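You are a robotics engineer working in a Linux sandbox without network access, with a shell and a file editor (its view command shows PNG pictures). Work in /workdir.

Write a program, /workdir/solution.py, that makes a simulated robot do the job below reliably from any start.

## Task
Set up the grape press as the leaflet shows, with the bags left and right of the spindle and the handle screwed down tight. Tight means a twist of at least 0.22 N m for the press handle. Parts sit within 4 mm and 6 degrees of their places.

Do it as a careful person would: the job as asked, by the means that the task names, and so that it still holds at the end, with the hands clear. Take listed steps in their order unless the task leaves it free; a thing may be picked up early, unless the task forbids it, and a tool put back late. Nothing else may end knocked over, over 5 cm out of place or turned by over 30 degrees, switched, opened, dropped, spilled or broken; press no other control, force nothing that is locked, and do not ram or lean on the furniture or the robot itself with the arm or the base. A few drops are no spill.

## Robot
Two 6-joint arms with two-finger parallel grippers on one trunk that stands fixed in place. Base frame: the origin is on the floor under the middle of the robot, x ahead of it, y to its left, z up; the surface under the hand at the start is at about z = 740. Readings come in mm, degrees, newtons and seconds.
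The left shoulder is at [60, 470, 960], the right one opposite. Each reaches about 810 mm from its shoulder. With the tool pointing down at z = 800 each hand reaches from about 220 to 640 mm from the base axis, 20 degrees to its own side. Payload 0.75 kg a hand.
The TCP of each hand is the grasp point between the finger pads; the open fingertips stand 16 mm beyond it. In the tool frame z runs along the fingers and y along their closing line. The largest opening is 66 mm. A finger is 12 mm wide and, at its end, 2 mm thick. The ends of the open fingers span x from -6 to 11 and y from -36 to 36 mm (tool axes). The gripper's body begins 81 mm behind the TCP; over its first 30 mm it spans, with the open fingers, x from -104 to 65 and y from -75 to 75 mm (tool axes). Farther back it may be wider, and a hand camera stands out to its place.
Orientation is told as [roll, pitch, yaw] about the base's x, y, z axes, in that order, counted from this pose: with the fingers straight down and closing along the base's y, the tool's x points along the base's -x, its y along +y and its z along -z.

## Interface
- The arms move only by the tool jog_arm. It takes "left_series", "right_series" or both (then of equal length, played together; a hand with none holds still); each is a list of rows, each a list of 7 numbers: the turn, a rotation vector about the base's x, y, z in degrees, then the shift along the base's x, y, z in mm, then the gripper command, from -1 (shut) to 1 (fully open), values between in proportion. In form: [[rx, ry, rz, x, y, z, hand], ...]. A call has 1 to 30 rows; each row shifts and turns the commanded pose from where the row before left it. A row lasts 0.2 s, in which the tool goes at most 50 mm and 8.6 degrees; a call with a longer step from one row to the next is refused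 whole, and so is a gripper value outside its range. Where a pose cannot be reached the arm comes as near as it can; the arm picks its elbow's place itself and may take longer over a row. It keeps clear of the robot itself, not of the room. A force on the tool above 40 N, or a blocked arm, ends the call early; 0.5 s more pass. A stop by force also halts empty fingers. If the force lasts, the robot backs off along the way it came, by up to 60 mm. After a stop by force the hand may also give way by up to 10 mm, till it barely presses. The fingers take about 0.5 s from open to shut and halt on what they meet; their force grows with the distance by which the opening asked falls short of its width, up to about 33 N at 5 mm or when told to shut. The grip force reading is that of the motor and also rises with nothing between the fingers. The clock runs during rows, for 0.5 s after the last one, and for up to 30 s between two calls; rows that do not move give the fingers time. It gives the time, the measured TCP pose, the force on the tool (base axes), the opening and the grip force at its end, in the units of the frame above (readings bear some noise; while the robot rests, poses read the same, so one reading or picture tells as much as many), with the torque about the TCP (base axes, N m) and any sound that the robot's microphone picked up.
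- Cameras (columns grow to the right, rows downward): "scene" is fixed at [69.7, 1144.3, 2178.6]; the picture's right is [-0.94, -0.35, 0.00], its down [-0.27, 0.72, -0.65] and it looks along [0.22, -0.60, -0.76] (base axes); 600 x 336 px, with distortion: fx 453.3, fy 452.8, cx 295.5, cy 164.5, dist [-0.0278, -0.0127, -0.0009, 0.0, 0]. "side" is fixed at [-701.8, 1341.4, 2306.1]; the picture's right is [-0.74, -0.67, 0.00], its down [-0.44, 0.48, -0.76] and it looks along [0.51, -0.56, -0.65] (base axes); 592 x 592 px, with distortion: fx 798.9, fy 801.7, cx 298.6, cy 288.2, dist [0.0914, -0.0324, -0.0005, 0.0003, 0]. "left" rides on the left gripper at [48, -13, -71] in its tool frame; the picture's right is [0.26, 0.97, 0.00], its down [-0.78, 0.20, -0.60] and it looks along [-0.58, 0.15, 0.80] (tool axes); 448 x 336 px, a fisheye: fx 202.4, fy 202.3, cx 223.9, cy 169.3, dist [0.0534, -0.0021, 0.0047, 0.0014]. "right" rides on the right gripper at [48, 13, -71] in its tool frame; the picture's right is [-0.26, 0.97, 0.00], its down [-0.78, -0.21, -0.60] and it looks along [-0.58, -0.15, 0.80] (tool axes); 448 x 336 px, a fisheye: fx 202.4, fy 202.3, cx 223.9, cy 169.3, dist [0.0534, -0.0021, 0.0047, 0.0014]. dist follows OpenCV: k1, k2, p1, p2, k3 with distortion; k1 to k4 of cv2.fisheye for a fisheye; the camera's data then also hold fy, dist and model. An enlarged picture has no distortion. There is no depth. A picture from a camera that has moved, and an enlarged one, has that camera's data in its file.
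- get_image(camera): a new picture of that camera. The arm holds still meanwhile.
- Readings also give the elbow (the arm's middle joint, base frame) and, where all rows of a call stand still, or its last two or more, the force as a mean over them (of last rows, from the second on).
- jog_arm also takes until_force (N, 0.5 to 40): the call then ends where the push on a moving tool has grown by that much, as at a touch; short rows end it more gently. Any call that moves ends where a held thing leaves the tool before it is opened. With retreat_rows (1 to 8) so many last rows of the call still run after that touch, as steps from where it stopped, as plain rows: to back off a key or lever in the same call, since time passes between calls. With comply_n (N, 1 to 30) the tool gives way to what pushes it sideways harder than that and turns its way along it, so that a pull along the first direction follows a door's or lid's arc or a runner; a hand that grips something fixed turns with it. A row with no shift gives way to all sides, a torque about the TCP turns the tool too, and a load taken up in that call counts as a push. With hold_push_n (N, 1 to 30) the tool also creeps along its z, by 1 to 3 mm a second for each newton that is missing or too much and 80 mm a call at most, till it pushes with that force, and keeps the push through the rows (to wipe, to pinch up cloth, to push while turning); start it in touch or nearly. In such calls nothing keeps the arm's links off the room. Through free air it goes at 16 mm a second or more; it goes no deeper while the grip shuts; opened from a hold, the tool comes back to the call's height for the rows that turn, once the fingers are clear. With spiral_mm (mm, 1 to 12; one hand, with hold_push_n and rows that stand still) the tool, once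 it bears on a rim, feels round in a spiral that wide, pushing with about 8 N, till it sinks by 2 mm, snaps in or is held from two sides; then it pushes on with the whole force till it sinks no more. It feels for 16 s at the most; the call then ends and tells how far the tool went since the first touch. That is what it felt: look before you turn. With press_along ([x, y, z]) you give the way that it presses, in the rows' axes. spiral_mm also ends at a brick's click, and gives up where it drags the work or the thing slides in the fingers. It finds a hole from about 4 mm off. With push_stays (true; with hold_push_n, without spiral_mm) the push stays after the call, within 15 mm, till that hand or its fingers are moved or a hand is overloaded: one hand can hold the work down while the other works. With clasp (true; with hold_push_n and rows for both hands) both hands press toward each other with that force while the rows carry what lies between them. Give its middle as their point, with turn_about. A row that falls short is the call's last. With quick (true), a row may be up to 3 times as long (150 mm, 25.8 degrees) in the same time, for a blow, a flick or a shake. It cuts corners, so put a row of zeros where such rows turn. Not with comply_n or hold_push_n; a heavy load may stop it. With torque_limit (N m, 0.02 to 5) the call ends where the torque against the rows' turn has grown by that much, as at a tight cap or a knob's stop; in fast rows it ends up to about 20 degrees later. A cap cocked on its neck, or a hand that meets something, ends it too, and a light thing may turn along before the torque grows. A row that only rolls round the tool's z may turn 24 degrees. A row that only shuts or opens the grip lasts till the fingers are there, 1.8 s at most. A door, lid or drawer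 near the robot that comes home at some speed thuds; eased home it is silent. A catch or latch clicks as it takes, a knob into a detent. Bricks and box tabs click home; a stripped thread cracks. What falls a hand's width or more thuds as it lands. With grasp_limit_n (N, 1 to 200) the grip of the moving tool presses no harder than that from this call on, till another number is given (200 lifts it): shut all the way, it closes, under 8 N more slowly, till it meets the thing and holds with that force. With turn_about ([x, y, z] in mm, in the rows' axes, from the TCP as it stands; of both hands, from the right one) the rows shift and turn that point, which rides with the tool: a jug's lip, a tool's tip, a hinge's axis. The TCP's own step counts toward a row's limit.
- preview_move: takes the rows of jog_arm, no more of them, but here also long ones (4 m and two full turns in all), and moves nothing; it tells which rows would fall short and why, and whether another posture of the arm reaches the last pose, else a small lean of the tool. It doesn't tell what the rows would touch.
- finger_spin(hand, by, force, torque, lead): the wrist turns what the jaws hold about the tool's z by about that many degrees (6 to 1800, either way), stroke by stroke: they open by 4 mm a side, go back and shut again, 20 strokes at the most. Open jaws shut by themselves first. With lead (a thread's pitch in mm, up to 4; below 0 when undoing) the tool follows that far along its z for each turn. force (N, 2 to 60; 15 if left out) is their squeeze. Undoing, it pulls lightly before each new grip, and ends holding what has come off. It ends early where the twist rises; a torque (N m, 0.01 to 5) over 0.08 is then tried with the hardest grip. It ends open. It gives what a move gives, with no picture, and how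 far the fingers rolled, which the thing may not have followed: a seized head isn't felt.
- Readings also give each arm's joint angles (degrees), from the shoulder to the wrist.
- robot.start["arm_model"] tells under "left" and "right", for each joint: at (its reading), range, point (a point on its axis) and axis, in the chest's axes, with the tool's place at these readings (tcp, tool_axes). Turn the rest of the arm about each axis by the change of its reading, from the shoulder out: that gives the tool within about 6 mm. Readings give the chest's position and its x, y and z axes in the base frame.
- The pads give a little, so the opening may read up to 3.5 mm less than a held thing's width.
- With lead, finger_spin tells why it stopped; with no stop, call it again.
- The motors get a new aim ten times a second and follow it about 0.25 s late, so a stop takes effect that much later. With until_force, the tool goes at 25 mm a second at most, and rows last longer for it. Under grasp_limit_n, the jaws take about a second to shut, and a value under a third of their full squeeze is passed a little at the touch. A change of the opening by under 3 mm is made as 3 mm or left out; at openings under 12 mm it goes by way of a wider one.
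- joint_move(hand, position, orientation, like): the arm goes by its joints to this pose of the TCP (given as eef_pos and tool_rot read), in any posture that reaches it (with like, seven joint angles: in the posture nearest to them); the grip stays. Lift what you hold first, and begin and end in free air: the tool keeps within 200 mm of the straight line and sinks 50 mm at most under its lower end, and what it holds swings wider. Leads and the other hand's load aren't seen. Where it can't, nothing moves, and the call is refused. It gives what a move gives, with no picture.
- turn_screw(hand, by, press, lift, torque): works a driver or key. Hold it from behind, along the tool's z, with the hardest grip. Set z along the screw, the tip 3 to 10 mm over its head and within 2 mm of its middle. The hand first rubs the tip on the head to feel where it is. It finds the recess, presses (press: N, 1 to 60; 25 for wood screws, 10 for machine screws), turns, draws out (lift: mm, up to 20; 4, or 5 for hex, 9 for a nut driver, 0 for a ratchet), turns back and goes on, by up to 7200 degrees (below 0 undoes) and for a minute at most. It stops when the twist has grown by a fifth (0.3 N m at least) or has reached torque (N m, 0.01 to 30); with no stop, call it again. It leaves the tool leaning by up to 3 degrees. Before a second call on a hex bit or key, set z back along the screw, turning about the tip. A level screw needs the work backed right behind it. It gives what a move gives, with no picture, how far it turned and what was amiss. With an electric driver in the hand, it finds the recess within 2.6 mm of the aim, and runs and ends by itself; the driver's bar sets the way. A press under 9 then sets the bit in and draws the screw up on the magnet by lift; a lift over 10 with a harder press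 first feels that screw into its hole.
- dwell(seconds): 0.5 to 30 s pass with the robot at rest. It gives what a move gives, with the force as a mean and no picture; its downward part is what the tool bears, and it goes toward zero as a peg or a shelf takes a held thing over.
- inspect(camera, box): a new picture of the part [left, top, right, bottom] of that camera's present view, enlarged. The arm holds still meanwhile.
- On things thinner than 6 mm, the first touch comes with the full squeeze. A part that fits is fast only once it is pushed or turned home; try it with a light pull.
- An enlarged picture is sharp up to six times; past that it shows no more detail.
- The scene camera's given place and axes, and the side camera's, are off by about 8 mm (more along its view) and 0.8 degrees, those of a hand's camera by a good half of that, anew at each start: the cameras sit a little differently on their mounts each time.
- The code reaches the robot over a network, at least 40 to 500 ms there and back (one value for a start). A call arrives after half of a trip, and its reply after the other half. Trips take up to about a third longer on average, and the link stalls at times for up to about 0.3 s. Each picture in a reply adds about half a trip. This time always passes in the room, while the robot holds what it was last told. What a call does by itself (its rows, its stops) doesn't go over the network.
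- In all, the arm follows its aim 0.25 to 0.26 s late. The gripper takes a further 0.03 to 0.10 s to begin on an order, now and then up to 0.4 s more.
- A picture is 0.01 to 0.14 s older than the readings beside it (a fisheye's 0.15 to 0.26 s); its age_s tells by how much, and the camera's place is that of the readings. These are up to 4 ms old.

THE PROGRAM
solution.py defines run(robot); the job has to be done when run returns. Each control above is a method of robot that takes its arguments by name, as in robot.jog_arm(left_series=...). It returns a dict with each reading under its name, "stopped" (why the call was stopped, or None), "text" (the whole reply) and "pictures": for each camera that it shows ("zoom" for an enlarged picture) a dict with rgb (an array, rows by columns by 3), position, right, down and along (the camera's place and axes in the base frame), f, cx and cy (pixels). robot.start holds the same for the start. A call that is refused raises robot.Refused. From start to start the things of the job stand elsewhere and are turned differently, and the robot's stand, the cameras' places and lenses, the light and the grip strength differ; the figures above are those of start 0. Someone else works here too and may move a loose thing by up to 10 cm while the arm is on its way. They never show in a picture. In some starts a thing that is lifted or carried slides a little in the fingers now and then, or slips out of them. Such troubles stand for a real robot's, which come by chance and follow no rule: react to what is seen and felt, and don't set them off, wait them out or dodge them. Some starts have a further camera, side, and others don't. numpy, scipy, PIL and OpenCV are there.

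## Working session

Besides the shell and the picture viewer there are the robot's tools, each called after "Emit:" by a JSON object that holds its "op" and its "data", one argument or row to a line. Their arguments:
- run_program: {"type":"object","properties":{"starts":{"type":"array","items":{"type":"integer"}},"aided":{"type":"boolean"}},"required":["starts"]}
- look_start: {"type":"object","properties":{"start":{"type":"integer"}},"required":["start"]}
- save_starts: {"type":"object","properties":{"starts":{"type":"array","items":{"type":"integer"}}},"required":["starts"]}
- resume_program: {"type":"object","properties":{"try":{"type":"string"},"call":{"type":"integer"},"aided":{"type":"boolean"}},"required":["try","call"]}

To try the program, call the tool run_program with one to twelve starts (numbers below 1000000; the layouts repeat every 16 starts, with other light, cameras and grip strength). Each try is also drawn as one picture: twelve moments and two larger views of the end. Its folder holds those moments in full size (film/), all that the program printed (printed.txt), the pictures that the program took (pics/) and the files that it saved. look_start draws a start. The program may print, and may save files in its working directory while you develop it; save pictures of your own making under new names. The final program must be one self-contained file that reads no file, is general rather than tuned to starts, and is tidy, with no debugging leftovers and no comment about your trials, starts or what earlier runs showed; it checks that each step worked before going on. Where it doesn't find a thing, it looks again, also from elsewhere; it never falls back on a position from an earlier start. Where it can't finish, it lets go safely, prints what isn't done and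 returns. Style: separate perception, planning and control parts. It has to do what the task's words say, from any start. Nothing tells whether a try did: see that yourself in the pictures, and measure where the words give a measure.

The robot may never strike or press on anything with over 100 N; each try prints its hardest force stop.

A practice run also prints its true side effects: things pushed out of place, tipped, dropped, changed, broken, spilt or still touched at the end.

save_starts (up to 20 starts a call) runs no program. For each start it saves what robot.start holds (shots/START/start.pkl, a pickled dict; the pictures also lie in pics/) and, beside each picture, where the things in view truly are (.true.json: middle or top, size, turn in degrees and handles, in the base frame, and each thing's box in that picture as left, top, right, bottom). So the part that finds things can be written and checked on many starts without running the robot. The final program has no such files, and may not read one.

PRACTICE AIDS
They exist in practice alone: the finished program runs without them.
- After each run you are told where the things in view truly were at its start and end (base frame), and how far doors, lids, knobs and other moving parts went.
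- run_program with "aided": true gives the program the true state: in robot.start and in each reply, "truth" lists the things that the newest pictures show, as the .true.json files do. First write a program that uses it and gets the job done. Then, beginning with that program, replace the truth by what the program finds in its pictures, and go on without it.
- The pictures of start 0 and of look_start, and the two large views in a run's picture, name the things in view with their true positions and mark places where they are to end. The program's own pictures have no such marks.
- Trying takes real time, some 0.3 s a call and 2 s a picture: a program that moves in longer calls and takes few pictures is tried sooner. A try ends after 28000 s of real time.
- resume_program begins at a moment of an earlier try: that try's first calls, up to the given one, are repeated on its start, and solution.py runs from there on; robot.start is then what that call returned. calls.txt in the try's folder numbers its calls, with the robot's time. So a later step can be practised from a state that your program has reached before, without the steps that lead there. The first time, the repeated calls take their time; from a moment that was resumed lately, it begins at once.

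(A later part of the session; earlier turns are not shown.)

View /workdir/view/a.png

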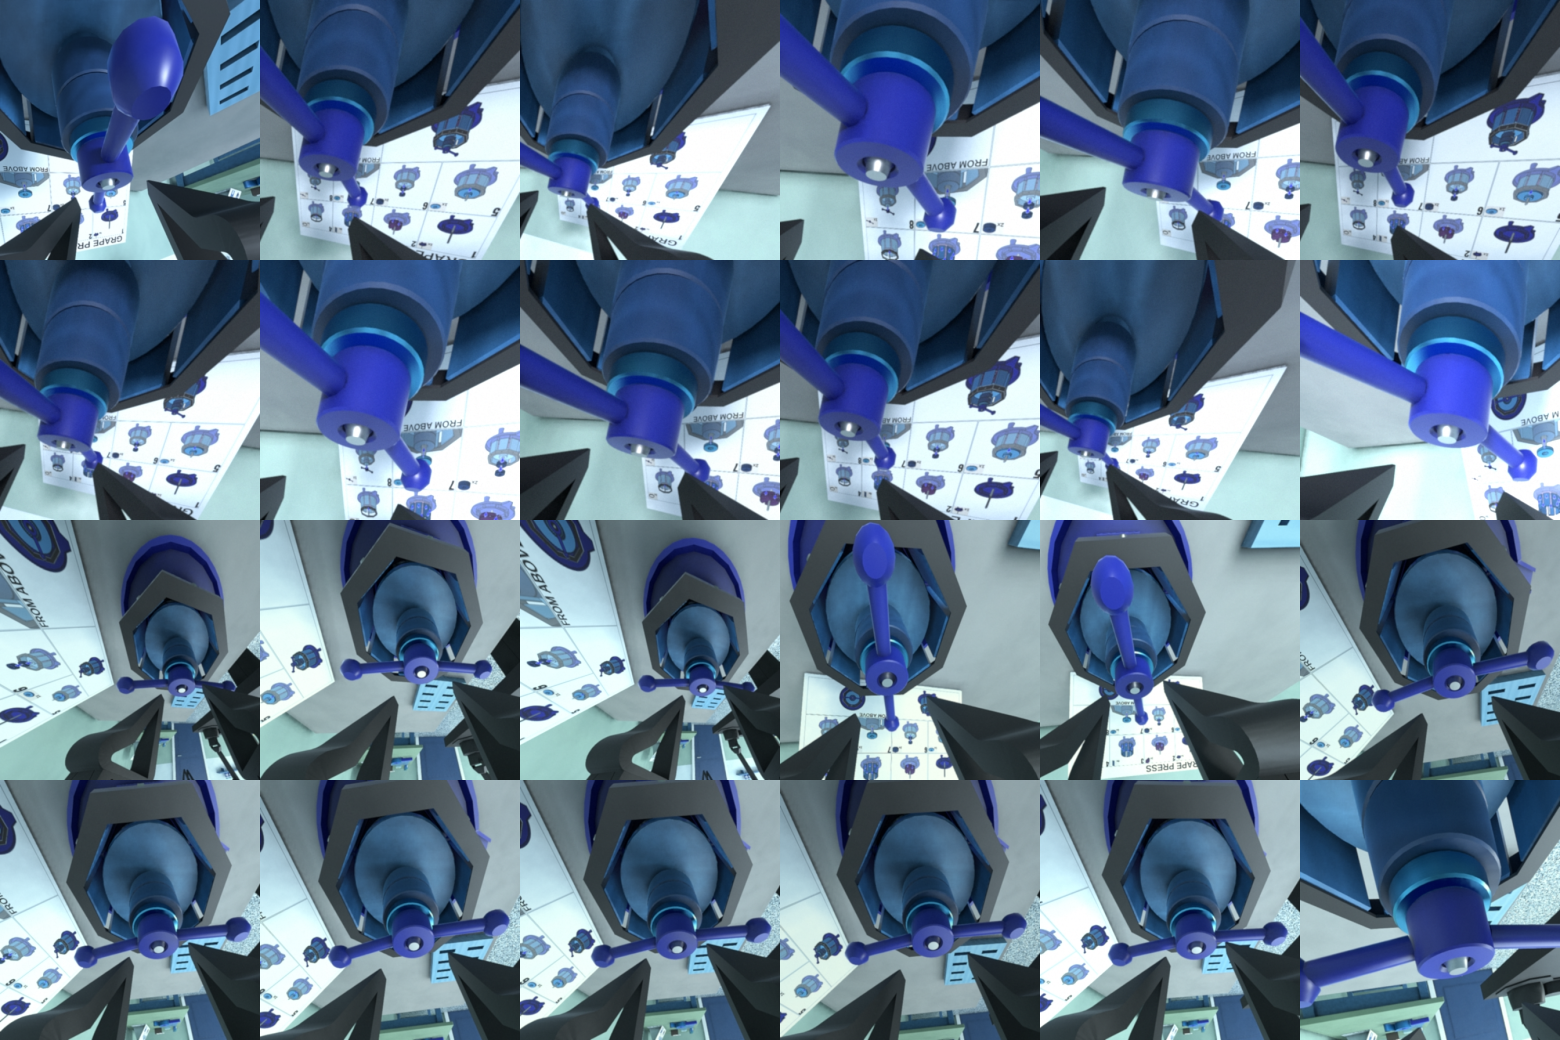

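Emit:
{"op": "run_program", "data": {
  "starts": [84,89,87,81,85],
  "aided": true
}}

```text
start 84: the program ran to its end; ended at 2084 s after 1609 calls; force stops 0; side effects: none; picture: runs/037_start84/film.png
truly, at the start (base frame, mm): oak stave middle [431.0, 292.0, 803.0], turned -105.0 degrees; oak stave middle [419.0, 249.0, 803.0], turned -105.0 degrees; oak stave middle [408.0, 207.0, 803.0], turned -105.0 degrees; oak stave middle [396.0, 164.0, 803.0], turned -105.0 degrees; oak stave middle [508.0, 271.0, 803.0], turned -105.0 degrees; oak stave middle [496.0, 229.0, 803.0], turned -105.0 degrees; oak stave middle [485.0, 186.0, 803.0], turned -105.0 degrees; oak stave middle [474.0, 144.0, 803.0], turned -105.0 degrees; iron hoop middle [596.0, -409.0, 751.0], turned 67.0 degrees; grape bag middle [417.0, -245.0, 775.0], turned -115.0 degrees; grape bag middle [578.0, -196.0, 775.0], turned -91.0 degrees; pressing board middle [393.0, -379.0, 755.0], turned 92.0 degrees; spacer block middle [610.0, 167.0, 752.0], turned 66.0 degrees; spacer block middle [384.0, 383.0, 752.0], turned -34.0 degrees; thrust washer middle [661.0, 400.0, 744.0], turned 94.0 degrees; press handle middle [364.0, 4.0, 753.0], turned -79.0 degrees
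truly, at the end (base frame, mm): oak stave middle [493.0, -50.0, 837.0], turned 180.0 degrees; oak stave middle [513.0, -97.0, 837.0], turned -135.0 degrees; oak stave middle [608.0, -3.0, 837.0], turned -135.0 degrees; oak stave middle [627.0, -50.0, 837.0], turned 180.0 degrees; oak stave middle [513.0, -3.0, 837.0], turned 135.0 degrees; oak stave middle [560.0, 17.0, 837.0], turned -90.0 degrees; oak stave middle [560.0, -116.0, 837.0], turned -90.0 degrees; oak stave middle [607.0, -98.0, 837.0], turned -45.0 degrees; iron hoop middle [561.0, -51.0, 886.0], turned 135.0 degrees; grape bag middle [560.0, -19.0, 815.0], turned 88.0 degrees; grape bag middle [560.0, -82.0, 815.0], turned -91.0 degrees; pressing board middle [559.0, -51.0, 865.0], turned 15.0 degrees; spacer block middle [561.0, -49.0, 916.0], turned 96.0 degrees; spacer block middle [560.0, -49.0, 892.0], turned 23.0 degrees; thrust washer middle [559.0, -50.0, 932.0], turned -17.0 degrees; press handle middle [560.0, -50.0, 950.0], turned -162.0 degrees
The press is set up.
wall 2900 cpu 129 MB 344 {'jog_arm': (863, 2080), 'joint_move': (6, 4), 'preview_move': (128, 55), 'dwell': (243, 242), 'get_image': (19, 24), 'inspect': (350,

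start 89: the program ran to its end; ended at 2256 s after 1546 calls; force stops 0; side effects: none; picture: runs/037_start89/film.png
truly, at the start (base frame, mm): oak stave middle [338.0, 201.0, 803.0], turned -91.0 degrees; oak stave middle [337.0, 157.0, 803.0], turned -91.0 degrees; oak stave middle [335.0, 113.0, 803.0], turned -91.0 degrees; oak stave middle [334.0, 69.0, 803.0], turned -91.0 degrees; oak stave middle [418.0, 199.0, 803.0], turned -91.0 degrees; oak stave middle [417.0, 155.0, 803.0], turned -91.0 degrees; oak stave middle [415.0, 111.0, 803.0], turned -91.0 degrees; oak stave middle [414.0, 67.0, 803.0], turned -91.0 degrees; iron hoop middle [612.0, -571.0, 751.0], turned -156.0 degrees; grape bag middle [433.0, -377.0, 775.0], turned 127.0 degrees; grape bag middle [545.0, -377.0, 775.0], turned -16.0 degrees; pressing board middle [406.0, -519.0, 755.0], turned -78.0 degrees; spacer block middle [625.0, 249.0, 752.0], turned 61.0 degrees; spacer block middle [400.0, 281.0, 752.0], turned -90.0 degrees; thrust washer middle [559.0, 107.0, 744.0], turned -54.0 degrees; press handle middle [311.0, -102.0, 753.0], turned 99.0 degrees
truly, at the end (base frame, mm): oak stave middle [463.0, -103.0, 837.0], turned 135.0 degrees; oak stave middle [464.0, -197.0, 838.0], turned -135.0 degrees; oak stave middle [557.0, -103.0, 837.0], turned -135.0 degrees; oak stave middle [577.0, -151.0, 837.0], turned 0.0 degrees; oak stave middle [443.0, -150.0, 837.0], turned 0.0 degrees; oak stave middle [510.0, -83.0, 837.0], turned -90.0 degrees; oak stave middle [510.0, -217.0, 837.0], turned -90.0 degrees; oak stave middle [557.0, -197.0, 837.0], turned -45.0 degrees; iron hoop middle [511.0, -150.0, 886.0], turned -45.0 degrees; grape bag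 middle [511.0, -179.0, 815.0], turned -90.0 degrees; grape bag middle [509.0, -118.0, 815.0], turned 91.0 degrees; pressing board middle [509.0, -150.0, 865.0], turned -152.0 degrees; spacer block middle [510.0, -149.0, 916.0], turned -10.0 degrees; spacer block middle [510.0, -151.0, 892.0], turned -165.0 degrees; thrust washer middle [509.0, -150.0, 932.0], turned -153.0 degrees; press handle middle [510.0, -150.0, 950.0], turned 8.0 degrees
numpy.linalg.LinAlgError: Matrix is not positive definite
wall 3113 cpu 132 MB 324 {'jog_arm': (804, 2145), 'joint_move': (9, 9), 'preview_move': (139, 82), 'dwell': (244, 315), 'get_image': (19, 28), 'inspect': (331,

start 87: the program ran to its end; ended at 2246 s after 1543 calls; force stops 1, the hardest at 40 N; side effects: none; picture: runs/037_start87/film.png
truly, at the start (base frame, mm): oak stave middle [421.0, 269.0, 803.0], turned -88.0 degrees; oak stave middle [423.0, 225.0, 803.0], turned -88.0 degrees; oak stave middle [424.0, 181.0, 803.0], turned -88.0 degrees; oak stave middle [425.0, 137.0, 803.0], turned -88.0 degrees; oak stave middle [501.0, 272.0, 803.0], turned -88.0 degrees; oak stave middle [503.0, 228.0, 803.0], turned -88.0 degrees; oak stave middle [504.0, 184.0, 803.0], turned -88.0 degrees; oak stave middle [505.0, 140.0, 803.0], turned -88.0 degrees; iron hoop middle [682.0, -533.0, 751.0], turned 8.0 degrees; grape bag middle [494.0, -293.0, 775.0], turned -168.0 degrees; grape bag middle [654.0, -280.0, 775.0], turned -63.0 degrees; pressing board middle [464.0, -514.0, 755.0], turned -111.0 degrees; spacer block middle [599.0, 67.0, 752.0], turned 81.0 degrees; spacer block middle [625.0, 176.0, 752.0], turned 4.0 degrees; thrust washer middle [371.0, 65.0, 744.0], turned 22.0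 degrees; press handle middle [384.0, -218.0, 753.0], turned -79.0 degrees
truly, at the end (base frame, mm): oak stave middle [493.0, -100.0, 837.0], turned 0.0 degrees; oak stave middle [560.0, -33.0, 837.0], turned -90.0 degrees; oak stave middle [608.0, -53.0, 837.0], turned -135.0 degrees; oak stave middle [627.0, -100.0, 837.0], turned 180.0 degrees; oak stave middle [513.0, -52.0, 837.0], turned -45.0 degrees; oak stave middle [607.0, -147.0, 837.0], turned -45.0 degrees; oak stave middle [513.0, -147.0, 837.0], turned -135.0 degrees; oak stave middle [560.0, -167.0, 837.0], turned -90.0 degrees; iron hoop middle [560.0, -99.0, 886.0], turned 45.0 degrees; grape bag middle [562.0, -70.0, 815.0], turned 90.0 degrees; grape bag middle [561.0, -130.0, 815.0], turned -90.0 degrees; pressing board middle [560.0, -100.0, 865.0], turned -143.0 degrees; spacer block middle [559.0, -99.0, 916.0], turned 137.0 degrees; spacer block middle [560.0, -100.0, 892.0], turned 65.0 degrees; thrust washer middle [560.0, -100.0, 932.0], turned 28.0 degrees; press handle middle [560.0, -100.0, 950.0], turned -172.0 degrees
   sync left [-0.1  0.  -0.  -0.2 -0.1  0.5]
wall 3037 cpu 136 MB 344 {'jog_arm': (794, 2095), 'joint_move': (9, 8), 'preview_move': (126, 69), 'dwell': (248, 297), 'get_image': (18, 26), 'inspect': (348,

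start 81: the program ran to its end; ended at 1971 s after 1134 calls; force stops 0; side effects: none; picture: runs/037_start81/film.png
truly, at the start (base frame, mm): oak stave middle [392.0, 286.0, 803.0], turned -92.0 degrees; oak stave middle [390.0, 242.0, 803.0], turned -92.0 degrees; oak stave middle [389.0, 198.0, 803.0], turned -92.0 degrees; oak stave middle [387.0, 154.0, 803.0], turned -92.0 degrees; oak stave middle [471.0, 283.0, 803.0], turned -92.0 degrees; oak stave middle [470.0, 239.0, 803.0], turned -92.0 degrees; oak stave middle [469.0, 195.0, 803.0], turned -92.0 degrees; oak stave middle [467.0, 151.0, 803.0], turned -92.0 degrees; iron hoop middle [725.0, -402.0, 751.0], turned 172.0 degrees; grape bag middle [354.0, -190.0, 775.0], turned -178.0 degrees; grape bag middle [598.0, -249.0, 775.0], turned 102.0 degrees; pressing board middle [514.0, -387.0, 755.0], turned 119.0 degrees; spacer block middle [637.0, 177.0, 752.0], turned 138.0 degrees; spacer block middle [600.0, 324.0, 752.0], turned -142.0 degrees; thrust washer middle [403.0, 398.0, 744.0], turned 90.0 degrees; press handle middle [368.0, 7.0, 753.0], turned -105.0 degrees
truly, at the end (base frame, mm): oak stave middle [560.0, 17.0, 837.0], turned 90.0 degrees; oak stave middle [474.0, 251.0, 771.0], turned 71.0 degrees; oak stave middle [607.0, -2.0, 837.0], turned -135.0 degrees; oak stave middle [627.0, -50.0, 837.0], turned -180.0 degrees; oak stave middle [472.0, 289.0, 803.0], turned -92.0 degrees; oak stave middle [513.0, -98.0, 837.0], turned -135.0 degrees; oak stave middle [561.0, -117.0, 837.0], turned 90.0 degrees; oak stave middle [607.0, -97.0, 837.0], turned 135.0 degrees; iron hoop middle [725.0, -402.0, 751.0], turned 172.0 degrees; grape bag middle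 [560.0, -19.0, 815.0], turned 90.0 degrees; grape bag middle [561.0, -80.0, 815.0], turned -87.0 degrees; pressing board middle [514.0, -387.0, 755.0], turned 119.0 degrees; spacer block middle [637.0, 177.0, 752.0], turned 138.0 degrees; spacer block middle [600.0, 324.0, 752.0], turned -142.0 degrees; thrust washer middle [403.0, 398.0, 744.0], turned 90.0 degrees; press handle middle [368.0, 7.0, 753.0], turned -105.0 degrees
   regain right 0 astray 0.7
wall 2179 cpu 141 MB 344 {'jog_arm': (523, 1301), 'joint_move': (19, 21), 'preview_move': (134, 93), 'dwell': (209, 276), 'get_image': (41, 62), 'inspect': (208

start 85: the program ran to its end; ended at 2857 s after 1733 calls; force stops 1, the hardest at 40 N; side effects: none; picture: runs/037_start85/film.png
truly, at the start (base frame, mm): oak stave middle [417.0, 341.0, 803.0], turned -95.0 degrees; oak stave middle [413.0, 297.0, 803.0], turned -95.0 degrees; oak stave middle [409.0, 253.0, 803.0], turned -95.0 degrees; oak stave middle [405.0, 209.0, 803.0], turned -95.0 degrees; oak stave middle [497.0, 333.0, 803.0], turned -95.0 degrees; oak stave middle [493.0, 289.0, 803.0], turned -95.0 degrees; oak stave middle [489.0, 245.0, 803.0], turned -95.0 degrees; oak stave middle [484.0, 202.0, 803.0], turned -95.0 degrees; iron hoop middle [734.0, -372.0, 751.0], turned -30.0 degrees; grape bag middle [432.0, -218.0, 775.0], turned 79.0 degrees; grape bag middle [570.0, -260.0, 775.0], turned 10.0 degrees; pressing board middle [502.0, -418.0, 755.0], turned -5.0 degrees; spacer block middle [652.0, 380.0, 752.0], turned -79.0 degrees; spacer block middle [618.0, 287.0, 752.0], turned 58.0 degrees; thrust washer middle [608.0, 105.0, 744.0], turned 112.0 degrees; press handle middle [359.0, -48.0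, 753.0], turned -90.0 degrees
truly, at the end (base frame, mm): oak stave middle [560.0, 17.0, 837.0], turned 90.0 degrees; oak stave middle [513.0, -3.0, 837.0], turned 135.0 degrees; oak stave middle [608.0, -3.0, 837.0], turned -135.0 degrees; oak stave middle [627.0, -50.0, 837.0], turned 180.0 degrees; oak stave middle [493.0, -50.0, 837.0], turned 0.0 degrees; oak stave middle [513.0, -97.0, 837.0], turned -135.0 degrees; oak stave middle [561.0, -116.0, 837.0], turned 90.0 degrees; oak stave middle [607.0, -97.0, 837.0], turned -45.0 degrees; iron hoop middle [561.0, -50.0, 886.0], turned 0.0 degrees; grape bag middle [562.0, -19.0, 815.0], turned 87.0 degrees; grape bag middle [561.0, -82.0, 815.0], turned -91.0 degrees; pressing board middle [559.0, -51.0, 865.0], turned -40.0 degrees; spacer block middle [559.0, -49.0, 892.0], turned -67.0 degrees; spacer block middle [561.0, -50.0, 916.0], turned 175.0 degrees; thrust washer middle [560.0, -49.0, 932.0], turned 127.0 degrees; press handle middle [560.0, -50.0, 950.0], turned -145.0 degrees
numpy.linalg.LinAlgError: Matrix is not positive definite
wall 3802 cpu 138 MB 341 {'jog_arm': (915, 2606), 'joint_move': (17, 18), 'preview_move': (142, 97), 'dwell': (273, 376), 'get_image': (23, 35), 'inspect': (363
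```

```bash
cd /workdir; for s in 84 89 87 81 85; do echo "--- $s"; grep -n -E "Trouble|STOPPED|SYNC|Not done" runs/037_start$s/log.txt | cut -c1-150; done
```

```text
--- 84
432:   STOPPED 1101 stopped in row 5 (left hand): the held thing left the tool; the commanded pose is now the measured one
433:Trouble: the left arm stopped in row 5 (left hand): the held thing left the tool; the commanded pose is now the measured one.
638:Trouble: the left hand is held up by something.
--- 89
418:Trouble: the spacer is not where it was.
608:Trouble: the right hand is held up by something.
616:Trouble: the right hand is held up by something.
643:Trouble: the right hand is held up by something.
654:Trouble: the right hand is held up by something.
663:Trouble: the right hand is held up by something.
--- 87
103:   STOPPED 414 stopped in row 14 (left hand): the force on the tool passed its limit at 40 N (the readings are from after the stop) (hand on the o
104:Trouble: the left arm stopped in row 14 (left hand): the force on the tool passed its limit at 40 N (the readings are from after the stop) (hand o
582:Trouble: the left hand is held up by something.
597:Trouble: the handle is not where it was.
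605:Trouble: the handle is not where it was.
618:Trouble: the left hand is held up by something.
621:Not done: no hand can take hold of the handle's hub. Still to do: tightening the handle.
--- 81
86:Trouble: the right hand is held up by something.
94:Trouble: the stave has slid in the fingers.
300:   STOPPED 851 stopped in row 7 (left hand): the held thing left the tool; the commanded pose is now the measured one
301:Trouble: the left arm stopped in row 7 (left hand): the held thing left the tool; the commanded pose is now the measured one.
309:Trouble: the stave is not where it was.
319:Trouble: the stave is not where it was.
326:Trouble: the stave is not where it was.
333:Trouble: the stave is not where it was.
340:Trouble: the stave is not where it was.
350:Trouble: the stave is not where it was.
357:Trouble: the stave is not where it was.
364:Trouble: the stave is not where it was.
371:Trouble: the stave is not where it was.
381:Trouble: the stave is not where it was.
386:Not done: the stave is not to be found standing on the table. Still to do: stave, stave, hoop, board, spacer, spacer, washer, handle, tightening t
--- 85
65:   STOPPED 316 stopped in row 12 (right hand): the force on the tool passed its limit at 40 N (the readings are from after the stop); the commanded
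66:Trouble: the right arm stopped in row 12 (right hand): the force on the tool passed its limit at 40 N (the readings are from after the stop); the c
93:Trouble: the right hand is held up by something.
260:   STOPPED 751 stopped in row 5 (left hand): the held thing left the tool; the commanded pose is now the measured one
261:Trouble: the left arm stopped in row 5 (left hand): the held thing left the tool; the commanded pose is now the measured one.
403:   STOPPED 1051 stopped in row 5 (right hand): the held thing left the tool; the commanded pose is now the measured one
404:Trouble: the right arm stopped in row 5 (right hand): the held thing left the tool; the commanded pose is now the measured one.
467:   STOPPED 1189 stopped in row 7 (left hand): the held thing left the tool; the commanded pose is now the measured one
468:Trouble: the left arm stopped in row 7 (left hand): the held thing left the tool; the commanded pose is now the measured one.
479:   STOPPED 1222 stopped in row 5 (left hand): the held thing left the tool; the commanded pose is now the measured one
480:Trouble: the left arm stopped in row 5 (left hand): the held thing left the tool; the commanded pose is now the measured one.
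681:Trouble: the left hand is held up by something.
695:Trouble: the left hand is held up by something.
708:Trouble: the left hand is held up by something.
```

```bash
cd /workdir; ls; ls src dev; wc -l src/*; ls runs | tail -30; cat solution.py | head
```

```text
dev
pics
runs
shots
solution.py
src
start0
view
dev:
__pycache__
bagfits.py
basefit.py
build.py
calcam.py
cam.py
ctl.py
ed.py
edge.py
exp.py
fallback_036.py
geo1.pkl
geo1.py
harness.py
kcal.py
kcal2.py
kin.py
layouts.json
lib.py
look.py
mont.py
offline.py
plan_all.py
plot.py
pr.sh
shape.py
show.py
vis.py

src:
10_geometry.py
20_robot_model.py
30_parts.py
40_perception.py
45_detection.py
50_planning.py
60_control.py
70_workcell.py
75_handling.py
77_winding.py
80_task.py
   215 src/10_geometry.py
   156 src/20_robot_model.py
   215 src/30_parts.py
   221 src/40_perception.py
   109 src/45_detection.py
   337 src/50_planning.py
   266 src/60_control.py
   226 src/70_workcell.py
   257 src/75_handling.py
    83 src/77_winding.py
   150 src/80_task.py
  2235 total
034_start69
034_start70
034_start71
034_start73
034_start76
034_start78
034_start79
035_start64
035_start66
035_start67
035_start73
035_start76
035_start79
036_start80
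036_start81
036_start82
036_start83
036_start84
036_start85
036_start86
036_start87
036_start88
036_start89
036_start90
036_start91
037_start81
037_start84
037_start85
037_start87
037_start89
import sys; sys.path.insert(0,'/workdir/dev')
from exp import *
def run(robot): full(robot)
```

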